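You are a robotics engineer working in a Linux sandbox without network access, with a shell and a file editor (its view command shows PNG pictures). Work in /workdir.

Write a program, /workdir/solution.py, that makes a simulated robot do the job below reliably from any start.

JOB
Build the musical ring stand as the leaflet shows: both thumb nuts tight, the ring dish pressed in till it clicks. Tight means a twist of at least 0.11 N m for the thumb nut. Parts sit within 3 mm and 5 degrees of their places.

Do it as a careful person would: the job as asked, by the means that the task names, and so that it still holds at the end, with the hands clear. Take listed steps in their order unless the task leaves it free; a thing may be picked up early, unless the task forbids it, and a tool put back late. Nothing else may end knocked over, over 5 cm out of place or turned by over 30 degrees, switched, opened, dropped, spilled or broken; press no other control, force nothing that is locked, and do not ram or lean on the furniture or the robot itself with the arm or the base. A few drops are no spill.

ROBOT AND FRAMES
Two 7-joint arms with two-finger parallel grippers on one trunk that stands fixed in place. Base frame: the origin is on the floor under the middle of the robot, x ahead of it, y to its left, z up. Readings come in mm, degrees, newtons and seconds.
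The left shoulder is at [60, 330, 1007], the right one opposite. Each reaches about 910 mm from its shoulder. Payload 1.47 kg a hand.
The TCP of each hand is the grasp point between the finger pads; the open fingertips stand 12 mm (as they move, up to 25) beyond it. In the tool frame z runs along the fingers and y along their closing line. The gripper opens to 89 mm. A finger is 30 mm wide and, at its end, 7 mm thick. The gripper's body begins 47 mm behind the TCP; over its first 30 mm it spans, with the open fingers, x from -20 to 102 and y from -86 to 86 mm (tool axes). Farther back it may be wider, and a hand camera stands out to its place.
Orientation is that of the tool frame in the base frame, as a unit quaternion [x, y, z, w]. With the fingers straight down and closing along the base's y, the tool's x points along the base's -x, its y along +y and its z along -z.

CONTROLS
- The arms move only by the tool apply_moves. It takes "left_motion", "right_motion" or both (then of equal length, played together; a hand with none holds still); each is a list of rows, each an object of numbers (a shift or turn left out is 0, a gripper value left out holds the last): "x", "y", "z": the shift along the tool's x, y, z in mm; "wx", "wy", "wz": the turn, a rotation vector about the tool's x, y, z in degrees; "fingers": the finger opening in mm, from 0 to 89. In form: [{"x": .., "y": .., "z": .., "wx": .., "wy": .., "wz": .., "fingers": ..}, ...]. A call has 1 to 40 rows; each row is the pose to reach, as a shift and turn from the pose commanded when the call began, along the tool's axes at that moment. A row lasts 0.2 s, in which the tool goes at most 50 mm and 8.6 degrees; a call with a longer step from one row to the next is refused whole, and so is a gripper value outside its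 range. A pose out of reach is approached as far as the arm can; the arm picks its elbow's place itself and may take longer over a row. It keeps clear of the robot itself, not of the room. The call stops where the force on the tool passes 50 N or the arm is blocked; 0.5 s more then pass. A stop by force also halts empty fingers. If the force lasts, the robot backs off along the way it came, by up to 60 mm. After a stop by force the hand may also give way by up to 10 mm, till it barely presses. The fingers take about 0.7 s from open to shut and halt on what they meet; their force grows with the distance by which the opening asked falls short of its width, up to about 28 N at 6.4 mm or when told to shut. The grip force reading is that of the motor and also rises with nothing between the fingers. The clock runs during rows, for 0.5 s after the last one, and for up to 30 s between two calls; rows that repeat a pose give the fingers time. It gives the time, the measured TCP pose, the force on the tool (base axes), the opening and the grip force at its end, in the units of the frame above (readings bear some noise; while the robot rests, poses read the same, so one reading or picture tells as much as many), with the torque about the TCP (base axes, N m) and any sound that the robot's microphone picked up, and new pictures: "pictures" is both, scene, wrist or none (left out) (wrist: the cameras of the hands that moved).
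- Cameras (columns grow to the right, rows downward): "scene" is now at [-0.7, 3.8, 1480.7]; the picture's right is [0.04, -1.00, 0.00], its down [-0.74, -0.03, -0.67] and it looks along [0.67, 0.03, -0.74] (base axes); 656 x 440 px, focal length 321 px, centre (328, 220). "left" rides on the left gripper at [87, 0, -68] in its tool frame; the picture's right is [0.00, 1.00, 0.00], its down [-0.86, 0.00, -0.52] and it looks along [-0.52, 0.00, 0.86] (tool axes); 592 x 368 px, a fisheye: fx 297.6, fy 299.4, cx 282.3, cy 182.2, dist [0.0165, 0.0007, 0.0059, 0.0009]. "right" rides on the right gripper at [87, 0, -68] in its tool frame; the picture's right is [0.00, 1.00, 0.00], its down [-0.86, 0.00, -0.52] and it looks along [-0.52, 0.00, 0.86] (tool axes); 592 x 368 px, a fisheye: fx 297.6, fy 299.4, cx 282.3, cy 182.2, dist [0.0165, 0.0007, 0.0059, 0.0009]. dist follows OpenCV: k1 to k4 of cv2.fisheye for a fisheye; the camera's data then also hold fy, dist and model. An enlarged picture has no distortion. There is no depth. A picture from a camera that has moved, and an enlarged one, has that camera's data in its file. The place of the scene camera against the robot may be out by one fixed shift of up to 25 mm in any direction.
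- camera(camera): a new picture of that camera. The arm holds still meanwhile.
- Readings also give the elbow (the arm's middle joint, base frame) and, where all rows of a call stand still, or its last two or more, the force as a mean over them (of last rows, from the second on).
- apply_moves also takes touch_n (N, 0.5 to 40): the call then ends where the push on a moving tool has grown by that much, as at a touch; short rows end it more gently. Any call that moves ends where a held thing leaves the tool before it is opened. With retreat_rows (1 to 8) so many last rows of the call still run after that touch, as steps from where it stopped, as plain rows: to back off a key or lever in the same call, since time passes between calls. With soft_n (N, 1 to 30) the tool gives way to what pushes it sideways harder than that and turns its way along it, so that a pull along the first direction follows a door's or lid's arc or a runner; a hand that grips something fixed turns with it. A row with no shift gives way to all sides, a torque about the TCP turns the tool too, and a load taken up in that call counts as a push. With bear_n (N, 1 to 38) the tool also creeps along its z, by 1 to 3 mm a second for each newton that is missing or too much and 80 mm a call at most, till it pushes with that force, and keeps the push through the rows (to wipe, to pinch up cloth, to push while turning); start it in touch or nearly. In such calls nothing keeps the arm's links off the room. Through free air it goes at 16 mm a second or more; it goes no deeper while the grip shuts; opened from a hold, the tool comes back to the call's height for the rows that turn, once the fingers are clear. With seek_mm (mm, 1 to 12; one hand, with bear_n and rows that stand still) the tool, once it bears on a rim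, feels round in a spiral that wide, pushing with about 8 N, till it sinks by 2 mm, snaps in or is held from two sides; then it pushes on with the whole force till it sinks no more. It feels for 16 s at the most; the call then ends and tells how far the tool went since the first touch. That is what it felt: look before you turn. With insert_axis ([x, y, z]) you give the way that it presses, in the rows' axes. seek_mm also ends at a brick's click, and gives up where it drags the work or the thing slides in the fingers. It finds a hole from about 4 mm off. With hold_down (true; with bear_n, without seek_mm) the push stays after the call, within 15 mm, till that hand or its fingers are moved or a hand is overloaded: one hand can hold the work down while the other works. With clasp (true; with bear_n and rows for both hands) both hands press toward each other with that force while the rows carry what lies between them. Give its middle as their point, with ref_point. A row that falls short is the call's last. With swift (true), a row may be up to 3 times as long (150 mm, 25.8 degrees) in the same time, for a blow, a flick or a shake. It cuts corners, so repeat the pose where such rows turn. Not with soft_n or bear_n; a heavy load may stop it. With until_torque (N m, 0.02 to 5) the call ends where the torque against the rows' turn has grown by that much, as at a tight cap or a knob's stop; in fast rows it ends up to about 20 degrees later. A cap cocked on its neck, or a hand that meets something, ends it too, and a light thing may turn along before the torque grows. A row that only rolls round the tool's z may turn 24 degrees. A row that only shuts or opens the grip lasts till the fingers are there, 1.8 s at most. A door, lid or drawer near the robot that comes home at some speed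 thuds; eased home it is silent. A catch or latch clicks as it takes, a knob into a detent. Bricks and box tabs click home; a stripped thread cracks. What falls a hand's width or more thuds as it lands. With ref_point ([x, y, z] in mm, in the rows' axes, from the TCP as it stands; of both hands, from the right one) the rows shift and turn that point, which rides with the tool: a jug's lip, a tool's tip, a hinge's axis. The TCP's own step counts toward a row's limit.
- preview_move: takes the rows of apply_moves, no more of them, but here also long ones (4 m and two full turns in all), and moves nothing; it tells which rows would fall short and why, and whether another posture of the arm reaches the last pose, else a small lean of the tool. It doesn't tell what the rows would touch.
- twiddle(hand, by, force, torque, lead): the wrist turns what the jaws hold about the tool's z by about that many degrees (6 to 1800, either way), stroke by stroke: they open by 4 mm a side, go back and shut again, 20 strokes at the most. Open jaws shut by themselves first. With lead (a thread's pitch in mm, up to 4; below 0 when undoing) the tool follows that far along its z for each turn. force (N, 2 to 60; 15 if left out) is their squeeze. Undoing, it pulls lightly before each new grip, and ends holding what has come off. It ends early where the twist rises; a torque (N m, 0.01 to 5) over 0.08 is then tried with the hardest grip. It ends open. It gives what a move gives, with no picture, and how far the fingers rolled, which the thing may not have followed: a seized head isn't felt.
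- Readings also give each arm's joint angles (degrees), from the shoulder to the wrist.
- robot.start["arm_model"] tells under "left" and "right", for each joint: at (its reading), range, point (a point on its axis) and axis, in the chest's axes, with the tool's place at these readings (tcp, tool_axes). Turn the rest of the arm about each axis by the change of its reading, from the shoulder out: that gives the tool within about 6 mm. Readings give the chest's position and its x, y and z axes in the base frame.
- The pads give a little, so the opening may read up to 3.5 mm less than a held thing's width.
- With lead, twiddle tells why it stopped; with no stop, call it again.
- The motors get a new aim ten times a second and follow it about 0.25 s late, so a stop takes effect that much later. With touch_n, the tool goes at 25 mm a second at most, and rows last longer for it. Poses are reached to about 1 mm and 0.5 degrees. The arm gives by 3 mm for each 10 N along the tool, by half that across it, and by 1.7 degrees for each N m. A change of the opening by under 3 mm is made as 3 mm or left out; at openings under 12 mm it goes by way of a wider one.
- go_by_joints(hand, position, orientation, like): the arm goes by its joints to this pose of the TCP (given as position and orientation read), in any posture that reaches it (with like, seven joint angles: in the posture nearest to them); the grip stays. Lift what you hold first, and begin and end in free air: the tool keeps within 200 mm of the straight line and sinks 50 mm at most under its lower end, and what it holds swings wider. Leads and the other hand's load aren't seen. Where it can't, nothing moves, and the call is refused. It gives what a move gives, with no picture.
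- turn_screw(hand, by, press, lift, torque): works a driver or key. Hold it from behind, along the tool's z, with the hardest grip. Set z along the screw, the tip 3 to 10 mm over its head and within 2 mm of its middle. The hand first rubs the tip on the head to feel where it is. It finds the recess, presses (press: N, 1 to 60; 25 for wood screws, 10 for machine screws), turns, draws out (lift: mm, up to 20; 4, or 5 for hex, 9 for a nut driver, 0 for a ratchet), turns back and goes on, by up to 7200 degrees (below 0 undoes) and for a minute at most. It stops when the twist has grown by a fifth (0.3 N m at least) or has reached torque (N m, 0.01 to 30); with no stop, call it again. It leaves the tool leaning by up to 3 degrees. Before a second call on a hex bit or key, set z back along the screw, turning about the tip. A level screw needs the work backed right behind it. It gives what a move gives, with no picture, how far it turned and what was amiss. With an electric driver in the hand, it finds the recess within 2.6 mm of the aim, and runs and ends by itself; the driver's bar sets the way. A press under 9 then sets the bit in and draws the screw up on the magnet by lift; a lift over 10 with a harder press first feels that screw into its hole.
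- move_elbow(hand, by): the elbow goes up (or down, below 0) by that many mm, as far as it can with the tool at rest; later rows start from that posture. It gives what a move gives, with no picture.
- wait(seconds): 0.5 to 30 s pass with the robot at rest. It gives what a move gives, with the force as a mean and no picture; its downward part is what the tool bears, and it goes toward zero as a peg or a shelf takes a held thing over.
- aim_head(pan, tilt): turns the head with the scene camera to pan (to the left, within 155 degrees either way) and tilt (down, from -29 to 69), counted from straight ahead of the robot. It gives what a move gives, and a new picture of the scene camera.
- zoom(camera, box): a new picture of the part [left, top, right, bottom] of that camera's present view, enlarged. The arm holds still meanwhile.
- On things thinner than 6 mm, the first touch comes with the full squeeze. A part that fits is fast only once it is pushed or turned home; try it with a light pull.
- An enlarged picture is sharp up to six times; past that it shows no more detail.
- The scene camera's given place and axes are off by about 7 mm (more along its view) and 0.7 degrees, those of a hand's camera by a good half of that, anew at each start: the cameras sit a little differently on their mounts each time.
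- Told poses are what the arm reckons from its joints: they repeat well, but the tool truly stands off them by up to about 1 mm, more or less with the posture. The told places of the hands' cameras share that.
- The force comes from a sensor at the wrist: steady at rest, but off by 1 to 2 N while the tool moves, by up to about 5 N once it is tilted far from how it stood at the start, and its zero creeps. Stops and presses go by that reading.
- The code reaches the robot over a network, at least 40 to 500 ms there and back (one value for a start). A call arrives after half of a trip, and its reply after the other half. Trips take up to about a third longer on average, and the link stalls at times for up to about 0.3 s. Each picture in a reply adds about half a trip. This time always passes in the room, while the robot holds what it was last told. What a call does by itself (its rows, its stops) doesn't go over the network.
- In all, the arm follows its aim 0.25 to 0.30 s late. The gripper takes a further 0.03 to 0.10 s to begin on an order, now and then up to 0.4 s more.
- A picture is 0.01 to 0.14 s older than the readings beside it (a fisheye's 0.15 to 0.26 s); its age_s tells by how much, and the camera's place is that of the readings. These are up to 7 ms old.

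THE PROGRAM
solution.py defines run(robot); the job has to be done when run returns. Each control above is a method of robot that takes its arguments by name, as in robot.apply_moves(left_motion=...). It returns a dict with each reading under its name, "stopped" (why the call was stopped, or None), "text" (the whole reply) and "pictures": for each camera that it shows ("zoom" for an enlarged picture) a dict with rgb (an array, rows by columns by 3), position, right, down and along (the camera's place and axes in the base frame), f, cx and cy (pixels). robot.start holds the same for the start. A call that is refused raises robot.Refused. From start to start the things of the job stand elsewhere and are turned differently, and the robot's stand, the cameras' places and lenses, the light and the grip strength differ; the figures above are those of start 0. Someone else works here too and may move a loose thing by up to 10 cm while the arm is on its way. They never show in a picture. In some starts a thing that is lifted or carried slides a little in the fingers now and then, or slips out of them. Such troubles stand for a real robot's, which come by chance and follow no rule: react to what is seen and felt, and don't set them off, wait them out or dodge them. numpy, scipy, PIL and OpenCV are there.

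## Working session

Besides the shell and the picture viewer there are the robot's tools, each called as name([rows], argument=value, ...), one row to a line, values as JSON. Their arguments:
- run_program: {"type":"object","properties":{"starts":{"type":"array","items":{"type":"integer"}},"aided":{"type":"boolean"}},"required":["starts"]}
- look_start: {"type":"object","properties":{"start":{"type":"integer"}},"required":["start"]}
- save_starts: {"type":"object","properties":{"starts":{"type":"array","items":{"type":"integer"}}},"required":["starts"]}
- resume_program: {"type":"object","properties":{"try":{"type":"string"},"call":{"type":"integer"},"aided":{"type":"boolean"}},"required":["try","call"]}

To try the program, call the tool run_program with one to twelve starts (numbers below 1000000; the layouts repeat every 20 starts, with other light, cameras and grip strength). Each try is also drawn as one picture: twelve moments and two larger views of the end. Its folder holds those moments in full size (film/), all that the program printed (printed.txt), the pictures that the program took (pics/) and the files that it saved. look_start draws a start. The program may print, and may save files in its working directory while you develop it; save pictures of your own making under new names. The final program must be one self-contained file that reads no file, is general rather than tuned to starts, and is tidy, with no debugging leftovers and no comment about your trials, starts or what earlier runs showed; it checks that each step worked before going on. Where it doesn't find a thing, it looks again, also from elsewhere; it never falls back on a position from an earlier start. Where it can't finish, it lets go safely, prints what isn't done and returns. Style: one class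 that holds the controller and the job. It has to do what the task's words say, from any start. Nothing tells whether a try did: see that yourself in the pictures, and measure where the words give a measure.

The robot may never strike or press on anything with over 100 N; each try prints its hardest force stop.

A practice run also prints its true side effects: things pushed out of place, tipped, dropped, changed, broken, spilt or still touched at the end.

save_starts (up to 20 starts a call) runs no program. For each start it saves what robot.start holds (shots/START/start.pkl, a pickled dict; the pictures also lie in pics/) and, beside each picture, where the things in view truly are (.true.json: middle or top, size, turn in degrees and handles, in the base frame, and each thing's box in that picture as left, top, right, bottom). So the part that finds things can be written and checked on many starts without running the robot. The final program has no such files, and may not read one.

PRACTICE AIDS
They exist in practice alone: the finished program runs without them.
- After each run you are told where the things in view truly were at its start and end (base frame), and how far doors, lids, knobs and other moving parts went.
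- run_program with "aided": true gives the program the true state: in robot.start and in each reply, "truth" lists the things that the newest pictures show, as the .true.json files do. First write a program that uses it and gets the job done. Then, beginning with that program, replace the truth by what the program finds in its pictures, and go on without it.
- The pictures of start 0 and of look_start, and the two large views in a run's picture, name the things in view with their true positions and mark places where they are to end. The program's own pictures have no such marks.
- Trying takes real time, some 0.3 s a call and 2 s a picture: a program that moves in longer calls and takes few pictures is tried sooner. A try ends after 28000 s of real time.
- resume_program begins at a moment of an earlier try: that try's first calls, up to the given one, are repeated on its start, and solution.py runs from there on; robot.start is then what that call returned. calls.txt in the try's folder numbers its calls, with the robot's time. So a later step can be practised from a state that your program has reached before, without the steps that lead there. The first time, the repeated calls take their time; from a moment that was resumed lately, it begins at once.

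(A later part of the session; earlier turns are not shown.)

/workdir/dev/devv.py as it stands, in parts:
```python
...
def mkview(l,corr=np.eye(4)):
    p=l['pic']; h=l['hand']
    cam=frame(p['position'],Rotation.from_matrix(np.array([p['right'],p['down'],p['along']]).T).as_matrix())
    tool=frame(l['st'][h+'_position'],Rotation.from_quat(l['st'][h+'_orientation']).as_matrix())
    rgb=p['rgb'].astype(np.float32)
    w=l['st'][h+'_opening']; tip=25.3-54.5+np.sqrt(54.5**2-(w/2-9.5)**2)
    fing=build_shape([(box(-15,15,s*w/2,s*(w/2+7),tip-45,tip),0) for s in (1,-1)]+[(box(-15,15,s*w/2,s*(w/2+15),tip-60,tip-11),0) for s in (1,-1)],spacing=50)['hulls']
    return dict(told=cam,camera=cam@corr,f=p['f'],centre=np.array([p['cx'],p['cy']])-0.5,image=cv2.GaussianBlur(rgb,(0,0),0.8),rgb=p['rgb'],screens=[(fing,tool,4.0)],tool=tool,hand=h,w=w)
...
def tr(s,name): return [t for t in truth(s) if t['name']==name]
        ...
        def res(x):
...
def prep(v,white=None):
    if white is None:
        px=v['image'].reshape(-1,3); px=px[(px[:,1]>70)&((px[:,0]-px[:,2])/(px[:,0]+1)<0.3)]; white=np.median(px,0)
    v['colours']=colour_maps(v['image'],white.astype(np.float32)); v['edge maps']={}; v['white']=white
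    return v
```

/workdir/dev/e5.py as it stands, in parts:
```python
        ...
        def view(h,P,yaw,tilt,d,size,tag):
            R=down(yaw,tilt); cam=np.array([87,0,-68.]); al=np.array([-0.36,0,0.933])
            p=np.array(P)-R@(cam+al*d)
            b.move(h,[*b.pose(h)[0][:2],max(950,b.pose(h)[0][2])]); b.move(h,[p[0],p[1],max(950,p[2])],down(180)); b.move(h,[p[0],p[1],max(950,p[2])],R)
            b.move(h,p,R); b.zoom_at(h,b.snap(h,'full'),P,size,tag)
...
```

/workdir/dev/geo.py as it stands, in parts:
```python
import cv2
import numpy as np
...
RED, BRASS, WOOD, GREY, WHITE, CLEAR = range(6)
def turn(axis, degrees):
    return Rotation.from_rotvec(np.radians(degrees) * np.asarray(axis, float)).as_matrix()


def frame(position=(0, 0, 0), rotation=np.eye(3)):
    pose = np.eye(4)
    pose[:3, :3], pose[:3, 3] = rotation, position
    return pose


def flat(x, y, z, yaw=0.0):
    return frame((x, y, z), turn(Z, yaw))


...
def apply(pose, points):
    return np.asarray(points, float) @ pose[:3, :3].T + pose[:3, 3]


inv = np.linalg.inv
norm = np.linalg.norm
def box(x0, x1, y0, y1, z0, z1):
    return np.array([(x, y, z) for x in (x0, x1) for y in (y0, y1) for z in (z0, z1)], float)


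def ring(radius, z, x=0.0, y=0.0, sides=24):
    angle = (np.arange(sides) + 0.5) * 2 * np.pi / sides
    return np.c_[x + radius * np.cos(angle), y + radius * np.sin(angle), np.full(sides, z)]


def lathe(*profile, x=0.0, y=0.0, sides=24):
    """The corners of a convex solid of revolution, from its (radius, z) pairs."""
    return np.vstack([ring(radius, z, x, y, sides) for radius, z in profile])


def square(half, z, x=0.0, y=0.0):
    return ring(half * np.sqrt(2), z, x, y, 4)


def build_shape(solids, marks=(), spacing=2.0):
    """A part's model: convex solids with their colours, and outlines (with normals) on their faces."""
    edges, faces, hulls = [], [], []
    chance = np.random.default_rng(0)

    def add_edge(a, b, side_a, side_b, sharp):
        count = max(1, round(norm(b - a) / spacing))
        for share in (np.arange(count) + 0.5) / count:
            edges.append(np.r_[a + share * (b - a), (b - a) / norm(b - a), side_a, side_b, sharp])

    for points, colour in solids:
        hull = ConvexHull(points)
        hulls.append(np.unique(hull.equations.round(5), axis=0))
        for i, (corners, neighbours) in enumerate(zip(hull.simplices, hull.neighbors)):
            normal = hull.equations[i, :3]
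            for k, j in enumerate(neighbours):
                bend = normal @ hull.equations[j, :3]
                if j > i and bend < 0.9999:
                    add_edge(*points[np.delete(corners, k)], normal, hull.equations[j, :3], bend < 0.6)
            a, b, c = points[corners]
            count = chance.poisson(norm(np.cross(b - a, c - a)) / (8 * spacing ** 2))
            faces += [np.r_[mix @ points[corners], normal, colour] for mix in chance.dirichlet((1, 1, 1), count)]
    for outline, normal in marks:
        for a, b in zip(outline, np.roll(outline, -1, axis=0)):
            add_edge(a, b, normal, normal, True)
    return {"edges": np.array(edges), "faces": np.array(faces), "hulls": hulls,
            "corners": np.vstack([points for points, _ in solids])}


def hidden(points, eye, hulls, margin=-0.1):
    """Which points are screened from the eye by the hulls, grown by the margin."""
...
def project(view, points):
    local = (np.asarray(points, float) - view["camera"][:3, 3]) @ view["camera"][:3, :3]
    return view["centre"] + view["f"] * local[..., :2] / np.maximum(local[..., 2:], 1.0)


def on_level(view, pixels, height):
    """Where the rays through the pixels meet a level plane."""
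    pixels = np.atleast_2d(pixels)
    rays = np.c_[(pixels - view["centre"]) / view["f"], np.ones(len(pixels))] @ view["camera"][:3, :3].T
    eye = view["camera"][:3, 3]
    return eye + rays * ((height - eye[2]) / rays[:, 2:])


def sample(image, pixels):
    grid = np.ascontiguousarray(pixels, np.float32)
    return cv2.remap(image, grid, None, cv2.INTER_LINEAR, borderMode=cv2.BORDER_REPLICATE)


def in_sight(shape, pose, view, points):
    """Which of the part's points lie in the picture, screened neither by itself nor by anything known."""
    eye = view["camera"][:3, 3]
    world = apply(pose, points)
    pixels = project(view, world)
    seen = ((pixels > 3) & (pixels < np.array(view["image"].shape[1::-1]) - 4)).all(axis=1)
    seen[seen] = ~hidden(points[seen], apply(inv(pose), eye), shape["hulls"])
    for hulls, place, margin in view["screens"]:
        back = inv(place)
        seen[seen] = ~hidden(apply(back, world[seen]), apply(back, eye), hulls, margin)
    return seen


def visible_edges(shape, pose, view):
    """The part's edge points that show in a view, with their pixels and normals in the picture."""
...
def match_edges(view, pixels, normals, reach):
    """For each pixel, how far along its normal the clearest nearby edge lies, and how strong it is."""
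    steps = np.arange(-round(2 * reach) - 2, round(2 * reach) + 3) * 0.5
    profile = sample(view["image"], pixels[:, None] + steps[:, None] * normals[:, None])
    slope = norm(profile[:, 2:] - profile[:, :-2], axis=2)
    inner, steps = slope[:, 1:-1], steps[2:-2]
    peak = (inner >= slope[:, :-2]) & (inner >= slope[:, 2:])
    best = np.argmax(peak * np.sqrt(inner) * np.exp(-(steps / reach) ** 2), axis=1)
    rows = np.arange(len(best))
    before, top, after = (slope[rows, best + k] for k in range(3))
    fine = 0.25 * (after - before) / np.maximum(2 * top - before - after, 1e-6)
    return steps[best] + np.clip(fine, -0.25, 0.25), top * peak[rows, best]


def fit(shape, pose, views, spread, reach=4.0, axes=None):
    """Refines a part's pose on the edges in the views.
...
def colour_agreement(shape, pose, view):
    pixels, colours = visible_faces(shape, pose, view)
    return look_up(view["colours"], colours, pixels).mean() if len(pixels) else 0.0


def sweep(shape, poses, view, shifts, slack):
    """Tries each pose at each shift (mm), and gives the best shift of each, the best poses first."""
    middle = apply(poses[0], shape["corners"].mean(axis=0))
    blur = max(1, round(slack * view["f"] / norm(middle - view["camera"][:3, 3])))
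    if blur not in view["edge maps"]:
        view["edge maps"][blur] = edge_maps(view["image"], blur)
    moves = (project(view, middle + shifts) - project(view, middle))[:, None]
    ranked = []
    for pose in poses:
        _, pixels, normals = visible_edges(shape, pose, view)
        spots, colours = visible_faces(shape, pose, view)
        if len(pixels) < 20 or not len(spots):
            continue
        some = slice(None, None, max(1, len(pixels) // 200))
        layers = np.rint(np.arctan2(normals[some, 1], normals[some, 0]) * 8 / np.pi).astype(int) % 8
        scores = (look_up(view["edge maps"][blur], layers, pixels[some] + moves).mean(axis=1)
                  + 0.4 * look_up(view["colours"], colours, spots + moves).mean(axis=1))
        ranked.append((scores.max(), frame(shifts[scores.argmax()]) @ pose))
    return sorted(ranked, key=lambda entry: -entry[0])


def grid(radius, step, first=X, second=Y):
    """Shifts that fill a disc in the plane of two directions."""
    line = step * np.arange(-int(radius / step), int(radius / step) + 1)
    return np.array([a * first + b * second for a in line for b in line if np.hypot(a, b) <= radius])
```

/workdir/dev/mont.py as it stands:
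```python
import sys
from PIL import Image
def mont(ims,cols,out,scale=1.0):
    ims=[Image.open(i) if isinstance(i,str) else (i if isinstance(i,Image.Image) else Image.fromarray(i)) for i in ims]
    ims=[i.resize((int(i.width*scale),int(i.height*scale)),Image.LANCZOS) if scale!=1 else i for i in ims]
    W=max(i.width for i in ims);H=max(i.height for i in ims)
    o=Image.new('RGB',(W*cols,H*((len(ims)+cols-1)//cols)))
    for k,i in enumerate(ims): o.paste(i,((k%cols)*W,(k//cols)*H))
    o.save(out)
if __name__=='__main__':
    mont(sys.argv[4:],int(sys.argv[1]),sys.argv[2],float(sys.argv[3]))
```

View /tmp/a.png

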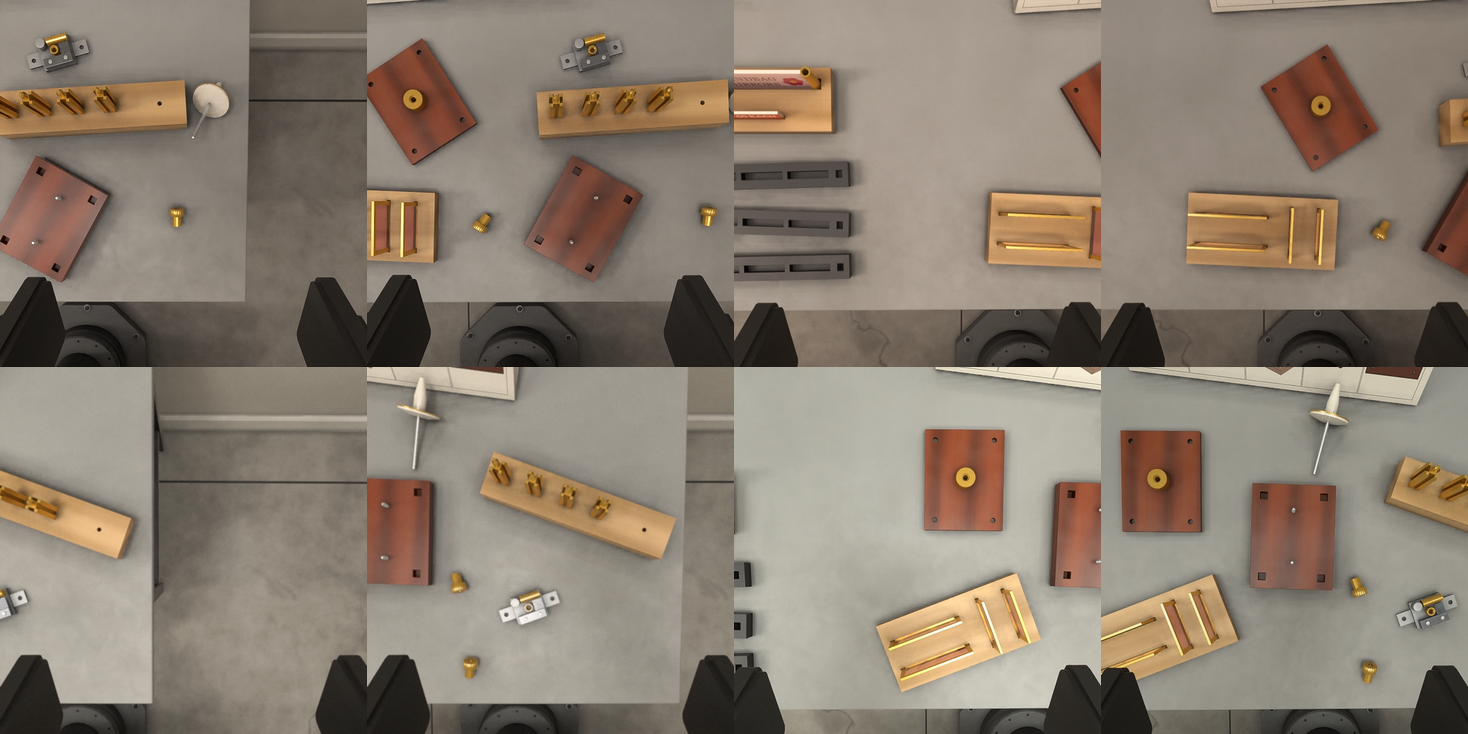

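```bash
cd /workdir/dev
cp geo.py p1_geo.py
cat > p2_parts.py <<'E'


TABLE = 740.0
PLINTH_TOP = 21.0
TENON = 10.0
PILLAR_BODY = 54.3
STUDS = (-37.0, 37.0)
CORNERS = [(x, y) for x in (-58.0, 58.0) for y in (-43.0, 43.0)]


def plinth_shape():
    studs = [(lathe((2.5, PLINTH_TOP), (2.5, 34), x=x, sides=12), GREY) for x in STUDS]
    return build_shape([(box(-75, 75, -60, 60, 0, PLINTH_TOP), RED)] + studs,
                       [(square(5.5, PLINTH_TOP, x, y), Z) for x, y in CORNERS])


def movement_shape():
    drum = lathe((5.55, -9.6), (5.55, 22.1))[:, [2, 0, 1]] + (0, 14.6, 13)
    return build_shape([(box(-46, 46, -9.7, 9.7, 0, 3.1), GREY), (box(-23.5, 23.5, -21, 21, 0, 6.6), GREY),
                        (box(-20, 21.5, -20.6, -8.6, 6.6, 15.3), GREY), (lathe((5.8, 6.6), (5.8, 17.5)), BRASS),
                        (lathe((6.45, 6.6), (6.45, 18.2), x=-16.6, y=13.5), GREY), (drum, BRASS)],
                       [(ring(3.5, 3.1, x, sides=16), Z) for x in STUDS] + [(ring(4.6, 17.5), Z)]
                       + [(ring(2.65, 16.8, x, -14.6, 12), Z) for x in (-10, 13)], spacing=1.5)


def nut_shape():
    return build_shape([(lathe((7, 0), (7, 16)), BRASS), (lathe((10.55, 16), (10.55, 27)), BRASS)],
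                       [(ring(4.15, 27), Z), (ring(4.15, 0), -Z)], spacing=1.0)


def pillar_shape():
    top = TENON + PILLAR_BODY
    posts = [(np.vstack([square(2.93, TENON, x, y), square(2.93, top - 3, x, y), square(1.78, top, x, y)]), BRASS)
             for x in (-5.57, 5.57) for y in (-5.57, 5.57)]
    return build_shape(posts + [(box(-4.5, 4.5, -4.5, 4.5, TENON, top), BRASS), (box(-5, 5, -5, 5, 0, TENON), BRASS),
                                (lathe((3, top), (3, 74.1), (0.95, 77), sides=12), BRASS)], spacing=1.5)


def pane_shape(length):
    half, bar = length / 2, 5.5
    return build_shape([(box(-half, bar - half, -2, 2, 0, 54), BRASS), (box(half - bar, half, -2, 2, 0, 54), BRASS),
                        (box(bar - half, half - bar, -2, 2, 54 - bar, 54), BRASS),
                        (box(bar - half, half - bar, -1.9, 1.9, 0, 54 - bar), CLEAR)])


def cover_shape():
    return build_shape([(box(-73, 73, -58, 58, 0, 8), RED), (lathe((13.8, 8), (13.8, 22)), BRASS)],
                       [(ring(4.2, 8, x, y, 12), Z) for x, y in CORNERS] + [(ring(5.5, 22, sides=16), Z)])


def dish_shape():
    return build_shape([(lathe((1, 0), (2.5, 2.5), (2.5, 71), sides=12), CLEAR),
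                        (lathe((10, 71), (27, 74), (27.5, 76), sides=36), WHITE),
                        (lathe((27.5, 76), (27.5, 78.3), sides=36), BRASS),
                        (lathe((7.7, 78.3), (7.9, 94.7), (3.2, 118), (1.8, 120)), WHITE)], spacing=1.5)


def describe(shape, colour, middle, size, rests):
    """A kind of part: its shape, the colour to look for, where that lies and how wide, and its ways of resting.

    A way of resting is given as a tip about the part's y and the range of yaws that look different.
    """
    poses = []
    for tip, yaws in rests:
        pose = frame(rotation=turn(Y, tip)) @ frame(-np.array(middle, float))
        pose[2, 3] += TABLE - apply(pose, shape["corners"])[:, 2].min()
        poses.append((pose, yaws))
    return {**shape, "colour": colour, "middle": np.array(middle, float), "size": size, "rests": poses}


KINDS = {
    "plinth": describe(plinth_shape(), RED, (0, 0, 21), 120, [(0, 180)]),
    "cover": describe(cover_shape(), RED, (0, 0, 8), 120, [(0, 180)]),
    "pane holder": describe(build_shape([(box(-110, 110, -52.5, 52.5, 0, 18), WOOD)], spacing=3), WOOD,
                            (0, 0, 18), 200, [(0, 180)]),
    "pillar holder": describe(build_shape([(box(-135, 135, -30, 30, 0, 34), WOOD)], spacing=3), WOOD,
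                              (0, 0, 34), 240, [(0, 180)]),
    "movement": describe(movement_shape(), BRASS, (4, 9, 17), 36, [(0, 360)]),
    "nut": describe(nut_shape(), BRASS, (0, 0, 16), 22, [(77.5, 360), (0, 0), (180, 0)]),
    "dish": describe(dish_shape(), BRASS, (0, 0, 77), 70, [(121, 360), (72, 360)]),
    "pillar": describe(pillar_shape(), BRASS, (0, 0, 38), 40, [(90, 360)]),
    "long pane": describe(pane_shape(105), BRASS, (0, 0, 27), 100, []),
    "short pane": describe(pane_shape(75), BRASS, (0, 0, 27), 80, []),
}
RACKS = {
    "pane holder": {"long pane 1": flat(-45, 22, 7), "long pane 2": flat(-45, -22, 7),
                    "short pane 1": flat(82.4, 0, 7, 90), "short pane 2": flat(42.3, 0, 7, 90)},
    "pillar holder": {f"pillar {k + 1}": flat(-110.5 + 46 * k, 0, 24) for k in range(4)},
}
LOOSE = ["plinth", "cover", "pane holder", "pillar holder", "movement", "nut 1", "nut 2", "dish"]


def kind_of(name):
    return name.rstrip(" 1234")


def model(name):
    return KINDS[kind_of(name)]
E
cat > p3_find.py <<'E'


def pixels_per_mm(view, point):
    return view["f"] / ((point - view["camera"][:3, 3]) @ view["camera"][:3, 2])


def silhouette(view, corners, margin):
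    """A mask of the picture: the convex outline of some points, widened by a margin in pixels."""
    mask = np.zeros(view["image"].shape[:2], np.uint8)
    outline = cv2.convexHull(np.clip(project(view, corners), -5000, 5000).astype(np.int32))
    cv2.fillConvexPoly(mask, outline, 1)
    cv2.polylines(mask, [outline], True, 1, 2 * margin)
    return mask > 0


def unexplained(view, margin):
    """A mask of the picture: what none of the things known to screen the view covers."""
    mask = np.ones(view["image"].shape[:2], bool)
    for shape, pose, _ in view["screens"]:
        for corners in shape["solids"]:
            mask &= ~silhouette(view, apply(pose, corners), margin)
    return mask


def leads(kind, view, count):
    """Places on the table where the view shows most of the colour of that kind of part."""
    height = apply(kind["rests"][0][0], kind["middle"])[2]
    size = kind["size"] * view["f"] / (view["camera"][2, 3] - height)
    mask = (view["colours"][kind["colour"]] > 0) & unexplained(view, 4)
    density = cv2.GaussianBlur(mask.astype(np.float32), (0, 0), size / 4, borderType=cv2.BORDER_CONSTANT)
    places = []
    while len(places) < count and density.max() > 0.004:
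        _, top, _, pixel = cv2.minMaxLoc(density)
        places.append((top, on_level(view, pixel, height)[0]))
        cv2.circle(density, pixel, int(size * 0.7), 0, -1)
    return places


def search(kind, view, place):
    """The resting pose of a part near a place that suits the view best, and how well (from 0 to about 1.4)."""
    reach = norm(kind["corners"] - kind["middle"], axis=1).max()
    slack = max(1.2, kind["size"] / 45)
    shifts = grid(0.3 * kind["size"] + 3, 1.3 * slack)
    trials = []
    for rest, yaws in kind["rests"]:
        poses = [flat(*place[:2], 0, yaw) @ rest for yaw in np.arange(0, yaws + 0.1, min(15, 110 * slack / reach))]
        trials += sweep(kind, poses, view, shifts, slack)[:3]
    best = (0.0, None)
    for _, pose in trials:
        pose, share = fit(kind, pose, [view], (3, 3, 0.5, 0, 0, 4), 2 * slack, frame(apply(pose, kind["middle"])))
        score = share + 0.4 * colour_agreement(kind, pose, view)
        if score > best[0]:
            best = (score, pose)
    return best
E
python3 - <<'E'
s=open('p1_geo.py').read()
s=s.replace('''    return {"edges": np.array(edges), "faces": np.array(faces), "hulls": hulls,
            "corners": np.vstack([points for points, _ in solids])}''','''    return {"edges": np.array(edges), "faces": np.array(faces), "hulls": hulls,
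            "solids": [points for points, _ in solids], "corners": np.vstack([points for points, _ in solids])}''')
s=s.replace('''    for hulls, place, margin in view["screens"]:
        back = inv(place)
        seen[seen] = ~hidden(apply(back, world[seen]), apply(back, eye), hulls, margin)''','''    for screen, place, margin in view["screens"]:
        back = inv(place)
        seen[seen] = ~hidden(apply(back, world[seen]), apply(back, eye), screen["hulls"], margin)''')
open('p1_geo.py','w').write(s)
E
cat p1_geo.py p2_parts.py p3_find.py > geo.py
sed -i "s/spacing=50)\['hulls'\]/spacing=50)/" devv.py
cat > /tmp/s1.py <<'E'
import sys,time; sys.path.insert(0,'/workdir/dev')
from devv import *
TN={'plinth':'wooden plinth','cover':'wooden cover','movement':'music movement','nut':'thumb nut','dish':'ring dish'}
for s in (1,2,7,8,17):
    vs=[prep(mkview(l)) for l in pickle.load(open(f'../runs/006_start{s}/log.pkl','rb')) if l['tag']=='survey']
    print('==',s,[v['white'].round() for v in vs[::2]])
    for name in LOOSE:
        t0=time.time(); k=model(name); res=[]
        cand=[(top,p,v) for v in vs for top,p in leads(k,v,3) if p[1]<560]
        cand.sort(key=lambda c:-c[0])
        for top,p,v in cand[:7]:
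            sc,P=search(k,v,p); res.append((sc,P,top))
        T=tr(s,TN.get(kind_of(name),name))
        def err(P): 
            if P is None or not T: return -1
            c=apply(P,(k['corners'].max(0)+k['corners'].min(0))/2); return min(norm(c-t['centre']) for t in T)
        print(name,' '.join(f'{sc:.2f}/{err(P):.0f}({top:.2f})' for sc,P,top in res),f'{time.time()-t0:.1f}s')
        P=max(res,key=lambda r:r[0])[1]
        add=[(k,P,0.5)]
        if name in RACKS:
            v=min(vs,key=lambda v:abs(v['camera'][1,3]-P[1,3]))
            opts=[(np.mean([fit(model(n),Q@o,[{**v,'screens':v['screens']+[(k,Q,0)]}],(1.5,1.5,0.5,0,0,1),2)[1] for n,o in RACKS[name].items()]),Q) for Q in (P,P@flat(0,0,0,180))]
            print('   rack',[round(o[0],2) for o in opts]); Q=max(opts,key=lambda o:o[0])[1]
            add+=[(model(n),Q@o,0.5) for n,o in RACKS[name].items()]
        for v in vs: v['screens']=v['screens']+add
E
python3 /tmp/s1.py
```

```text
== 1 [array([116., 106.,  93.], dtype=float32), array([144., 126., 111.], dtype=float32)]
plinth 1.36/6(0.93) 1.27/3(0.82) 0.80/326(0.81) 0.75/328(0.76) 1.31/6(0.64) 0.49/336(0.50) 0.53/383(0.48) 2.5s
cover 1.36/7(0.81) 1.33/6(0.78) 0.54/22(0.57) 0.46/32(0.50) 0.39/364(0.50) 0.40/382(0.46) 0.45/41(0.34) 2.5s
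pane holder 1.12/6(0.61) 0.57/527(0.48) 0.50/515(0.44) 1.09/6(0.44) 0.61/470(0.40) 0.30/575(0.25) 0.32/421(0.25) 2.2s
   rack [np.float64(0.31), np.float64(0.77)]
pillar holder 1.33/-1(0.39) 1.28/-1(0.34) 1.39/-1(0.29) 0.73/-1(0.12) 0.70/-1(0.12) 0.25/-1(0.07) 0.24/-1(0.06) 2.7s
   rack [np.float64(0.36), np.float64(0.49)]
movement 0.79/101(0.62) 0.61/97(0.55) 0.57/180(0.54) 0.64/158(0.51) 1.29/2(0.50) 0.69/104(0.37) 1.12/3(0.37) 11.5s
nut 1 1.23/7(0.91) 1.28/2(0.85) 1.27/1(0.83) 1.10/6(0.78) 0.96/6(0.60) 1.16/4(0.57) 0.95/10(0.49) 3.2s
nut 2 1.27/1(0.83) 1.10/6(0.78) 0.39/386(0.50) 0.99/6(0.50) 0.52/408(0.49) 0.38/478(0.43) 0.86/7(0.42) 3.6s
dish 0.51/173(0.10) 0.59/155(0.09) 0.33/323(0.06) 0.79/185(0.05) 0.86/301(0.05) 0.85/282(0.05) 0.31/264(0.05) 25.9s
== 2 [array([125., 120., 108.], dtype=float32), array([186., 180., 166.], dtype=float32)]
plinth 1.31/5(0.94) 0.86/264(0.82) 0.94/265(0.81) 0.54/289(0.56) 0.59/239(0.54) 0.99/2(0.53) 0.29/242(0.44) 2.2s
cover 1.28/4(0.82) 1.24/5(0.82) 0.49/23(0.63) 0.64/27(0.61) 0.62/19(0.45) 0.42/36(0.38) 0.56/48(0.36) 2.3s
pane holder 1.28/3(0.66) 1.17/7(0.60) 0.53/541(0.53) 0.61/495(0.51) 0.35/435(0.28) 0.44/623(0.26) 0.54/431(0.26) 1.9s
   rack [np.float64(0.45), np.float64(0.91)]
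pillar holder 1.39/1(0.43) 1.40/2(0.42) 0.75/92(0.14) 0.75/104(0.12) 0.09/58(0.10) 1.17/122(0.09) 0.92/159(0.08) 2.5s
   rack [np.float64(0.41), np.float64(0.94)]
movement 0.61/127(0.63) 0.64/79(0.58) 0.60/129(0.57) 0.60/70(0.55) 1.19/3(0.43) 1.13/2(0.29) 0.74/386(0.04) 11.7s
nut 1 1.32/4(0.91) 1.31/2(0.87) 1.26/3(0.87) 1.29/2(0.85) 0.99/5(0.61) 0.95/5(0.55) 0.50/464(0.08) 3.2s
nut 2 1.26/3(0.87) 1.29/2(0.85) 0.99/5(0.61) 0.94/4(0.52) 0.83/14(0.25) 0.80/11(0.23) 0.50/464(0.08) 3.3s
dish 0.25/854(0.41) 0.71/516(0.03) 1.00/2(0.03) 1.06/552(0.01) 0.64/483(0.01) 15.9s
== 7 [array([122., 113., 104.], dtype=float32), array([165., 153., 140.], dtype=float32)]
plinth 1.31/5(0.93) 1.07/4(0.86) 0.66/301(0.81) 0.92/299(0.81) 0.64/320(0.59) 0.59/319(0.58) 0.46/24(0.54) 2.4s
cover 1.34/4(0.82) 1.31/5(0.82) 0.68/23(0.64) 0.66/16(0.64) 0.62/16(0.49) 0.44/28(0.36) 0.29/44(0.35) 2.4s
pane holder 1.24/7(0.69) 1.31/7(0.63) 0.55/466(0.53) 0.57/472(0.52) 0.66/478(0.43) 0.84/6(0.37) 0.57/522(0.29) 1.9s
   rack [np.float64(0.24), np.float64(0.87)]
pillar holder 1.39/4(0.43) 1.33/5(0.42) 0.81/867(0.32) 0.72/96(0.13) 0.69/103(0.12) 0.04/62(0.11) 1.12/115(0.09) 2.6s
   rack [np.float64(0.38), np.float64(0.93)]
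movement 0.37/723(1.00) 0.43/690(0.96) 0.57/312(0.60) 0.52/281(0.59) 1.28/5(0.58) 0.62/309(0.56) 0.56/305(0.55) 12.3s
nut 1 0.63/599(1.00) 0.59/571(1.00) 0.73/575(1.00) 1.29/7(0.89) 1.22/6(0.88) 1.19/5(0.86) 1.33/4(0.85) 3.2s
nut 2 0.63/599(1.00) 0.59/571(1.00) 0.73/575(1.00) 1.22/6(0.88) 1.19/5(0.86) 0.88/5(0.52) 0.88/6(0.52) 3.5s
dish 0.30/982(0.91) 0.47/907(0.60) 0.55/274(0.06) 0.19/460(0.06) 0.49/466(0.01) 19.2s
== 8 [array([146., 137., 124.], dtype=float32), array([181., 179., 167.], dtype=float32)]
plinth 1.18/5(0.94) 1.12/3(0.88) 0.96/210(0.81) 0.87/208(0.81) 1.19/2(0.76) 0.53/218(0.61) 0.63/219(0.59) 2.3s
cover 1.18/4(0.82) 1.15/7(0.82) 0.62/24(0.66) 0.58/17(0.65) 0.24/43(0.39) 0.38/30(0.33) 0.44/380(0.06) 2.4s
pane holder 0.96/8(0.63) 1.11/8(0.53) 0.58/550(0.51) 0.59/513(0.46) 0.71/502(0.43) 0.34/586(0.27) 0.34/466(0.27) 2.0s
   rack [np.float64(0.44), np.float64(0.79)]
pillar holder 1.31/-1(0.41) 1.36/-1(0.35) 1.19/-1(0.31) 0.79/-1(0.13) 0.78/-1(0.13) 0.49/-1(0.05) 0.07/-1(0.05) 2.7s
   rack [np.float64(0.29), np.float64(0.88)]
movement 0.57/130(0.60) 0.55/122(0.57) 0.58/131(0.57) 0.62/130(0.56) 1.24/5(0.54) 1.17/2(0.26) 1.20/4(0.13) 11.7s
nut 1 1.30/7(0.87) 1.18/3(0.86) 1.20/1(0.85) 1.32/4(0.85) 0.90/9(0.58) 0.89/3(0.58) 1.31/108(0.05) 2.9s
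nut 2 1.30/7(0.87) 1.20/1(0.85) 0.90/9(0.58) 0.89/3(0.58) 0.94/4(0.30) 0.84/13(0.24) 1.31/108(0.05) 2.9s
dish 0.35/366(0.22) 0.36/339(0.21) 0.30/247(0.01) 0.40/427(0.01) 1.01/4(0.01) 0.38/427(0.01) 19.9s
== 17 [array([159., 150., 142.], dtype=float32), array([160., 155., 148.], dtype=float32)]
plinth 1.28/3(0.93) 1.22/4(0.87) 0.88/250(0.81) 0.83/252(0.81) 0.51/273(0.51) 0.48/281(0.50) 0.39/51(0.41) 2.0s
cover 1.35/4(0.81) 1.35/4(0.81) 0.63/22(0.59) 0.60/25(0.57) 0.28/42(0.35) 0.42/46(0.31) 0.30/375(0.17) 1.9s
pane holder 1.05/3(0.61) 1.19/3(0.58) 0.55/536(0.47) 0.67/522(0.47) 0.42/448(0.30) 0.34/425(0.25) 0.33/589(0.23) 1.6s
   rack [np.float64(0.46), np.float64(0.78)]
pillar holder 1.37/-1(0.38) 1.31/-1(0.37) 0.80/-1(0.21) 0.74/-1(0.12) 0.89/-1(0.12) 0.61/-1(0.08) 0.36/-1(0.06) 2.0s
   rack [np.float64(0.34), np.float64(0.87)]
movement 0.54/305(0.58) 0.59/254(0.55) 1.23/5(0.52) 1.30/4(0.51) 1.24/3(0.33) 1.06/260(0.28) 0.79/21(0.15) 9.2s
nut 1 1.25/5(0.88) 1.21/5(0.85) 0.92/8(0.57) 1.12/1(0.55) 0.00/-1(0.25) 0.87/425(0.24) 0.75/463(0.16) 2.2s
nut 2 1.21/5(0.85) 1.12/1(0.55) 0.82/7(0.43) 0.94/10(0.26) 0.00/-1(0.25) 0.87/425(0.24) 0.75/463(0.16) 2.2s
dish 0.56/331(0.04) 0.99/507(0.03) 0.99/314(0.03) 0.94/299(0.02) 0.99/7(0.01) 0.71/523(0.01) 0.90/332(0.01) 16.8s
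```

```bash
cd /workdir/dev; python3 - <<'E'
s=open('p1_geo.py').read()
s=s.replace('''    for screen, place, margin in view["screens"]:
        back = inv(place)
        seen[seen] = ~hidden(apply(back, world[seen]), apply(back, eye), screen["hulls"], margin)
    return seen''','''    for screen, place, margin in view["screens"]:
        outline = project(view, apply(place, screen["corners"]))
        behind = seen & ((pixels > outline.min(axis=0) - 30) & (pixels < outline.max(axis=0) + 30)).all(axis=1)
        if behind.any():
            back = inv(place)
            seen[behind] = ~hidden(apply(back, world[behind]), apply(back, eye), screen["hulls"], margin)
    return seen''')
s=s.replace('''    """For each pixel, how far along its normal the clearest nearby edge lies, and how strong it is."""''','''    """For each pixel, how far along its normal the clearest nearby edge that runs the same way lies, and its strength."""''')
s=s.replace('''    profile = sample(view["image"], pixels[:, None] + steps[:, None] * normals[:, None])
    slope = norm(profile[:, 2:] - profile[:, :-2], axis=2)
''','''    line, aside = pixels[:, None] + steps[:, None] * normals[:, None], normals[:, None, ::-1] * (0.5, -0.5)
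    one, other = sample(view["image"], line + aside), sample(view["image"], line - aside)
    profile = (one + other) / 2
    slope = norm(profile[:, 2:] - profile[:, :-2], axis=2)
    slope *= (slope ** 2 / (slope ** 2 + norm(one - other, axis=2)[:, 1:-1] ** 2 + 1e-6)) ** 4
''')
s=s.replace('''    moves = (project(view, middle + shifts) - project(view, middle))[:, None]
    ranked = []''','''    moves = (project(view, middle + shifts) - project(view, middle))[:, None]
    view, ranked = {**view, "screens": []}, []''')
open('p1_geo.py','w').write(s)
s=open('p2_parts.py').read()
s=s.replace('describe(dish_shape(), BRASS, (0, 0, 77), 70,','describe(dish_shape(), None, (0, 0, 77), 90,')
open('p2_parts.py','w').write(s)
E
cat > p3_find.py <<'E'


def unexplained(view, margin):
    """A mask of the picture: what lies more than the margin (pixels) from all that is known to be in it."""
    mask = np.ones(view["image"].shape[:2], np.uint8)
    for shape, pose, _ in view["screens"]:
        for corners in shape["solids"]:
            outline = cv2.convexHull(np.clip(project(view, apply(pose, corners)), -5000, 5000).astype(np.int32))
            cv2.fillConvexPoly(mask, outline, 0)
            cv2.polylines(mask, [outline], True, 0, 2 * margin)
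    return mask > 0


def outlines(view):
    """The picture's edges: the shares of each that run upright and level, and their product."""
    across, down = (cv2.Sobel(view["image"], cv2.CV_32F, dx, 1 - dx, scale=0.125) for dx in (1, 0))
    tensor = np.stack([(across * across).sum(axis=2), (down * down).sum(axis=2), (across * down).sum(axis=2)])
    whole = tensor[0] + tensor[1] + 1e-6
    return tensor / whole * np.clip(np.sqrt(whole) / 3 - 1, 0, 1)


def leads(kind, view, bounds):
    """Places within the bounds where the view shows most of a part's colour or, failing one, of curved outlines."""
    height = apply(kind["rests"][0][0], kind["middle"])[2]
    size = kind["size"] * view["f"] / (view["camera"][2, 3] - height)
    rows, columns = np.indices(view["image"].shape[:2])
    places = on_level(view, np.c_[columns.ravel(), rows.ravel()], height).reshape(*rows.shape, 3)
    mask = unexplained(view, 6) & ((places[..., :2] > bounds[0]) & (places[..., :2] < bounds[1])).all(axis=2)

    def spread(layer):
        return cv2.GaussianBlur((layer * mask).astype(np.float32), (0, 0), size / 4, borderType=cv2.BORDER_CONSTANT)

    if kind["colour"] is None:
        upright, level, both = map(spread, outlines(view))
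        density = upright + level - np.hypot(upright - level, 2 * both)
    else:
        density = spread(view["colours"][kind["colour"]] > 0)
    found = []
    while len(found) < 5 and density.max() > 0.01:
        _, top, _, (column, row) = cv2.minMaxLoc(density)
        found.append((top, places[row, column], view))
        cv2.circle(density, (column, row), int(size * 0.55), 0, -1)
    return found


def likeness(kind, pose, view, share):
    """How surely a view shows a part at a fitted pose: 1 or more is sure."""
    whole = {**view, "screens": [], "centre": view["centre"] + 2000, "image": np.empty((4600, 4600, 0))}
    showing = len(visible_edges(kind, pose, view)[0]) / max(1, len(visible_edges(kind, pose, whole)[0]))
    return (share + 0.4 * colour_agreement(kind, pose, view)) * min(1.0, 0.3 + showing)


def search(kind, view, place):
    """The resting pose of a part near a place that suits the view best, after its likeness."""
    reach = norm(kind["corners"] - kind["middle"], axis=1).max()
    slack = max(1.2, kind["size"] / 40)
    shifts = grid(0.35 * kind["size"] + 3, 1.3 * slack)
    best = (0.0, None)
    for rest, yaws in kind["rests"]:
        poses = [flat(*place[:2], 0, yaw) @ rest for yaw in np.arange(0, yaws + 0.1, min(15, 130 * slack / reach))]
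        for _, pose in sweep(kind, poses, view, shifts, slack)[:3]:
            pose, share = fit(kind, pose, [view], (3, 3, 0.5, 0, 0, 4), 2 * slack, frame(apply(pose, kind["middle"])))
            best = max(best, (likeness(kind, pose, view, share), pose), key=lambda entry: entry[0])
    return best


def table_edge(views, axis, positions, span):
    """The first position (along x or y) where a straight edge runs over the whole span of the other axis."""
    along = np.linspace(*span, 80)
    layers = [(cv2.dilate(outlines(view)[1 - axis], np.ones((3, 3))), unexplained(view, 3)) for view in views]
    for position, slant in itertools.product(positions, (0, -0.01, 0.01, -0.025, 0.025, -0.04, 0.04)):
        line = np.full((len(along), 3), TABLE)
        line[:, axis], line[:, 1 - axis] = position + slant * (along - along.mean()), along
        met = []
        for view, (edges, free) in zip(views, layers):
            column, row = np.rint(project(view, line)).astype(int).T
            inside = (np.minimum(column, row) >= 0) & (column < free.shape[1]) & (row < free.shape[0])
            met += list(edges[row[inside], column[inside]][free[row[inside], column[inside]]])
        if len(met) > 30 and np.mean(met) > 0.7:
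            return line[:, axis].max()
    return None
E
sed -i 's/^import cv2/import itertools\n\nimport cv2/' p1_geo.py
cat p1_geo.py p2_parts.py p3_find.py > geo.py
python3 - <<'E'
s=open('/tmp/s1.py').read()
s=s.replace("    for name in LOOSE:","    t0=time.time(); fe=table_edge(vs,0,range(560,300,-2),(-280,400)); re=table_edge(vs,1,range(-260,-640,-2),(500,900)); print(fe,re,time.time()-t0)\n    for name in LOOSE:")
s=s.replace("cand=[(top,p,v) for v in vs for top,p in leads(k,v,3) if p[1]<560]","cand=[c for v in vs for c in leads(k,v,((fe-30,re-30),(910,540)))]")
s=s.replace("cand[:7]:","cand[:8]:").replace("res.append((sc,P,top))","res.append((sc,P,top))\n            if sc>1.1: break")
s=s.replace("[round(o[0],2) for o in opts]","np.array([o[0] for o in opts])")
open('/tmp/s1.py','w').write(s)
E
python3 /tmp/s1.py
```

```text
== 1 [array([116., 106.,  93.], dtype=float32), array([144., 126., 111.], dtype=float32)]
None -316.0 0.1939845085144043Traceback (most recent call last):
  File "/tmp/s1.py", line 10, in <module>
    cand=[c for v in vs for c in leads(k,v,((fe-30,re-30),(910,540)))]
                                             ~~^~~
TypeError: unsupported operand type(s) for -: 'NoneType' and 'int'
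```

```bash
cd /workdir/dev; sed -i 's/((fe-30,re-30)/(((fe or 330)-30,(re or -600)-30)/' /tmp/s1.py; python3 /tmp/s1.py
```

```text
== 1 [array([116., 106.,  93.], dtype=float32), array([144., 126., 111.], dtype=float32)]
None -316.0 0.19780635833740234
plinth 1.32/6(0.93) 0.4s
cover 1.36/7(0.81) 0.4s
pane holder 1.11/6(0.61) 0.4s
   rack [0.08 0.71]
pillar holder 1.30/-1(0.39) 0.4s
   rack [0.21 0.76]
movement 0.41/103(0.62) 0.57/104(0.55) 0.48/168(0.54) 0.51/159(0.51) 1.25/2(0.50) 2.3s
nut 1 0.94/7(0.91) 1.16/2(0.85) 0.3s
nut 2 1.18/1(0.83) 0.2s
dish 0.59/254(0.51) 0.62/298(0.51) 0.66/225(0.48) 0.66/140(0.46) 0.64/215(0.42) 0.99/5(0.41) 0.69/132(0.41) 0.61/289(0.39) 6.3s
== 2 [array([125., 120., 108.], dtype=float32), array([186., 180., 166.], dtype=float32)]
412.0 -418.0 0.19563937187194824
plinth 1.29/5(0.94) 0.4s
cover 1.31/4(0.82) 0.3s
pane holder 1.27/3(0.66) 0.4s
   rack [0.24 0.87]
pillar holder 1.39/1(0.43) 0.4s
   rack [0.27 0.86]
movement 0.52/123(0.63) 0.55/79(0.58) 0.49/128(0.57) 0.51/83(0.55) 1.17/3(0.43) 2.4s
nut 1 1.17/4(0.91) 0.2s
nut 2 1.17/3(0.87) 0.2s
dish 0.94/2(0.42) 0.67/526(0.40) 0.75/441(0.39) 0.72/476(0.38) 1.19/2(0.37) 4.3s
== 7 [array([122., 113., 104.], dtype=float32), array([165., 153., 140.], dtype=float32)]
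None -464.0 0.23590970039367676
plinth 1.29/5(0.93) 0.4s
cover 1.35/4(0.82) 0.3s
pane holder 1.24/7(0.69) 0.3s
   rack [0.15 0.72]
pillar holder 1.38/4(0.43) 0.4s
   rack [0.28 0.84]
movement 0.45/703(0.96) 0.35/691(0.94) 0.43/694(0.93) 0.47/692(0.83) 0.40/713(0.67) 0.46/318(0.60) 0.49/280(0.59) 1.23/5(0.58) 3.7s
nut 1 0.60/558(1.00) 0.78/590(1.00) 0.57/564(1.00) 0.50/577(1.00) 0.77/582(0.99) 1.16/7(0.89) 0.7s
nut 2 0.60/558(1.00) 0.78/590(1.00) 0.57/564(1.00) 0.50/577(1.00) 0.77/582(0.99) 1.14/6(0.88) 0.7s
dish 0.19/907(0.39) 0.12/891(0.39) 0.39/908(0.37) 1.12/5(0.36) 3.3s
== 8 [array([146., 137., 124.], dtype=float32), array([181., 179., 167.], dtype=float32)]
414.5 -320.0 0.17055511474609375
plinth 1.17/5(0.94) 0.4s
cover 1.16/4(0.82) 0.3s
pane holder 0.95/8(0.63) 1.04/8(0.53) 0.56/550(0.51) 0.43/515(0.46) 0.47/504(0.43) 0.42/554(0.38) 0.59/503(0.38) 0.76/34(0.36) 1.5s
   rack [0.09 0.69]
pillar holder 1.32/-1(0.41) 0.4s
   rack [0.19 0.75]
movement 0.52/130(0.60) 0.50/122(0.57) 0.48/131(0.57) 0.54/130(0.56) 1.20/5(0.54) 2.4s
nut 1 1.22/7(0.87) 0.2s
nut 2 1.05/3(0.86) 1.23/5(0.85) 0.3s
dish 0.91/7(0.53) 1.03/3(0.42) 0.59/103(0.34) 0.30/89(0.27) 1.04/3(0.25) 0.80/66(0.23) 0.71/60(0.23) 0.68/60(0.22) 6.2s
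== 17 [array([159., 150., 142.], dtype=float32), array([160., 155., 148.], dtype=float32)]
363.4 -422.0 0.20944595336914062
plinth 1.29/3(0.93) 0.4s
cover 1.33/4(0.81) 0.3s
pane holder 1.05/3(0.61) 1.21/3(0.58) 0.6s
   rack [0.14 0.59]
pillar holder 1.37/-1(0.38) 0.4s
   rack [0.22 0.78]
movement 0.48/303(0.58) 0.51/252(0.55) 1.19/5(0.52) 1.5s
nut 1 1.15/5(0.88) 0.2s
nut 2 1.11/5(0.85) 0.2s
dish 0.62/508(0.49) 0.59/461(0.48) 0.68/417(0.41) 0.69/428(0.40) 1.15/6(0.37) 4.4s
```

```bash
cd /workdir/dev; python3 - <<'E'
from devv import *
for f in ['006_start1','006_start2','006_start7','006_start8','006_start17','007_start1']:
    L=pickle.load(open(f'../runs/{f}/log.pkl','rb')); out={}
    for l in L:
        if 'dist' in l['pic']: continue
        im=cv2.GaussianBlur(l['pic']['rgb'].astype(np.float32),(0,0),0.8)
        g=np.sqrt(sum((cv2.Sobel(im,cv2.CV_32F,dx,1-dx,scale=.125)**2).sum(2) for dx in (0,1)))
        out.setdefault(l['hand'],[]).append(np.median(g))
    print(f,{h:np.round(np.percentile(v,[0,50,100]),2) for h,v in out.items()})
E
```

```text
006_start1 {'right': array([0.99, 1.06, 1.12]), 'left': array([1.8 , 1.83, 2.09])}
006_start2 {'right': array([1.14, 1.21, 1.43]), 'left': array([1.56, 1.64, 1.82])}
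006_start7 {'right': array([0.81, 0.9 , 1.13]), 'left': array([0.85, 0.88, 0.96])}
006_start8 {'right': array([1.05, 1.2 , 1.27]), 'left': array([0.83, 0.9 , 1.15])}
006_start17 {'right': array([0.82, 0.86, 0.93]), 'left': array([1.67, 1.75, 1.91])}
007_start1 {'right': array([0.87, 0.94, 1.1 ]), 'left': array([1.64, 1.72, 1.95])}
```

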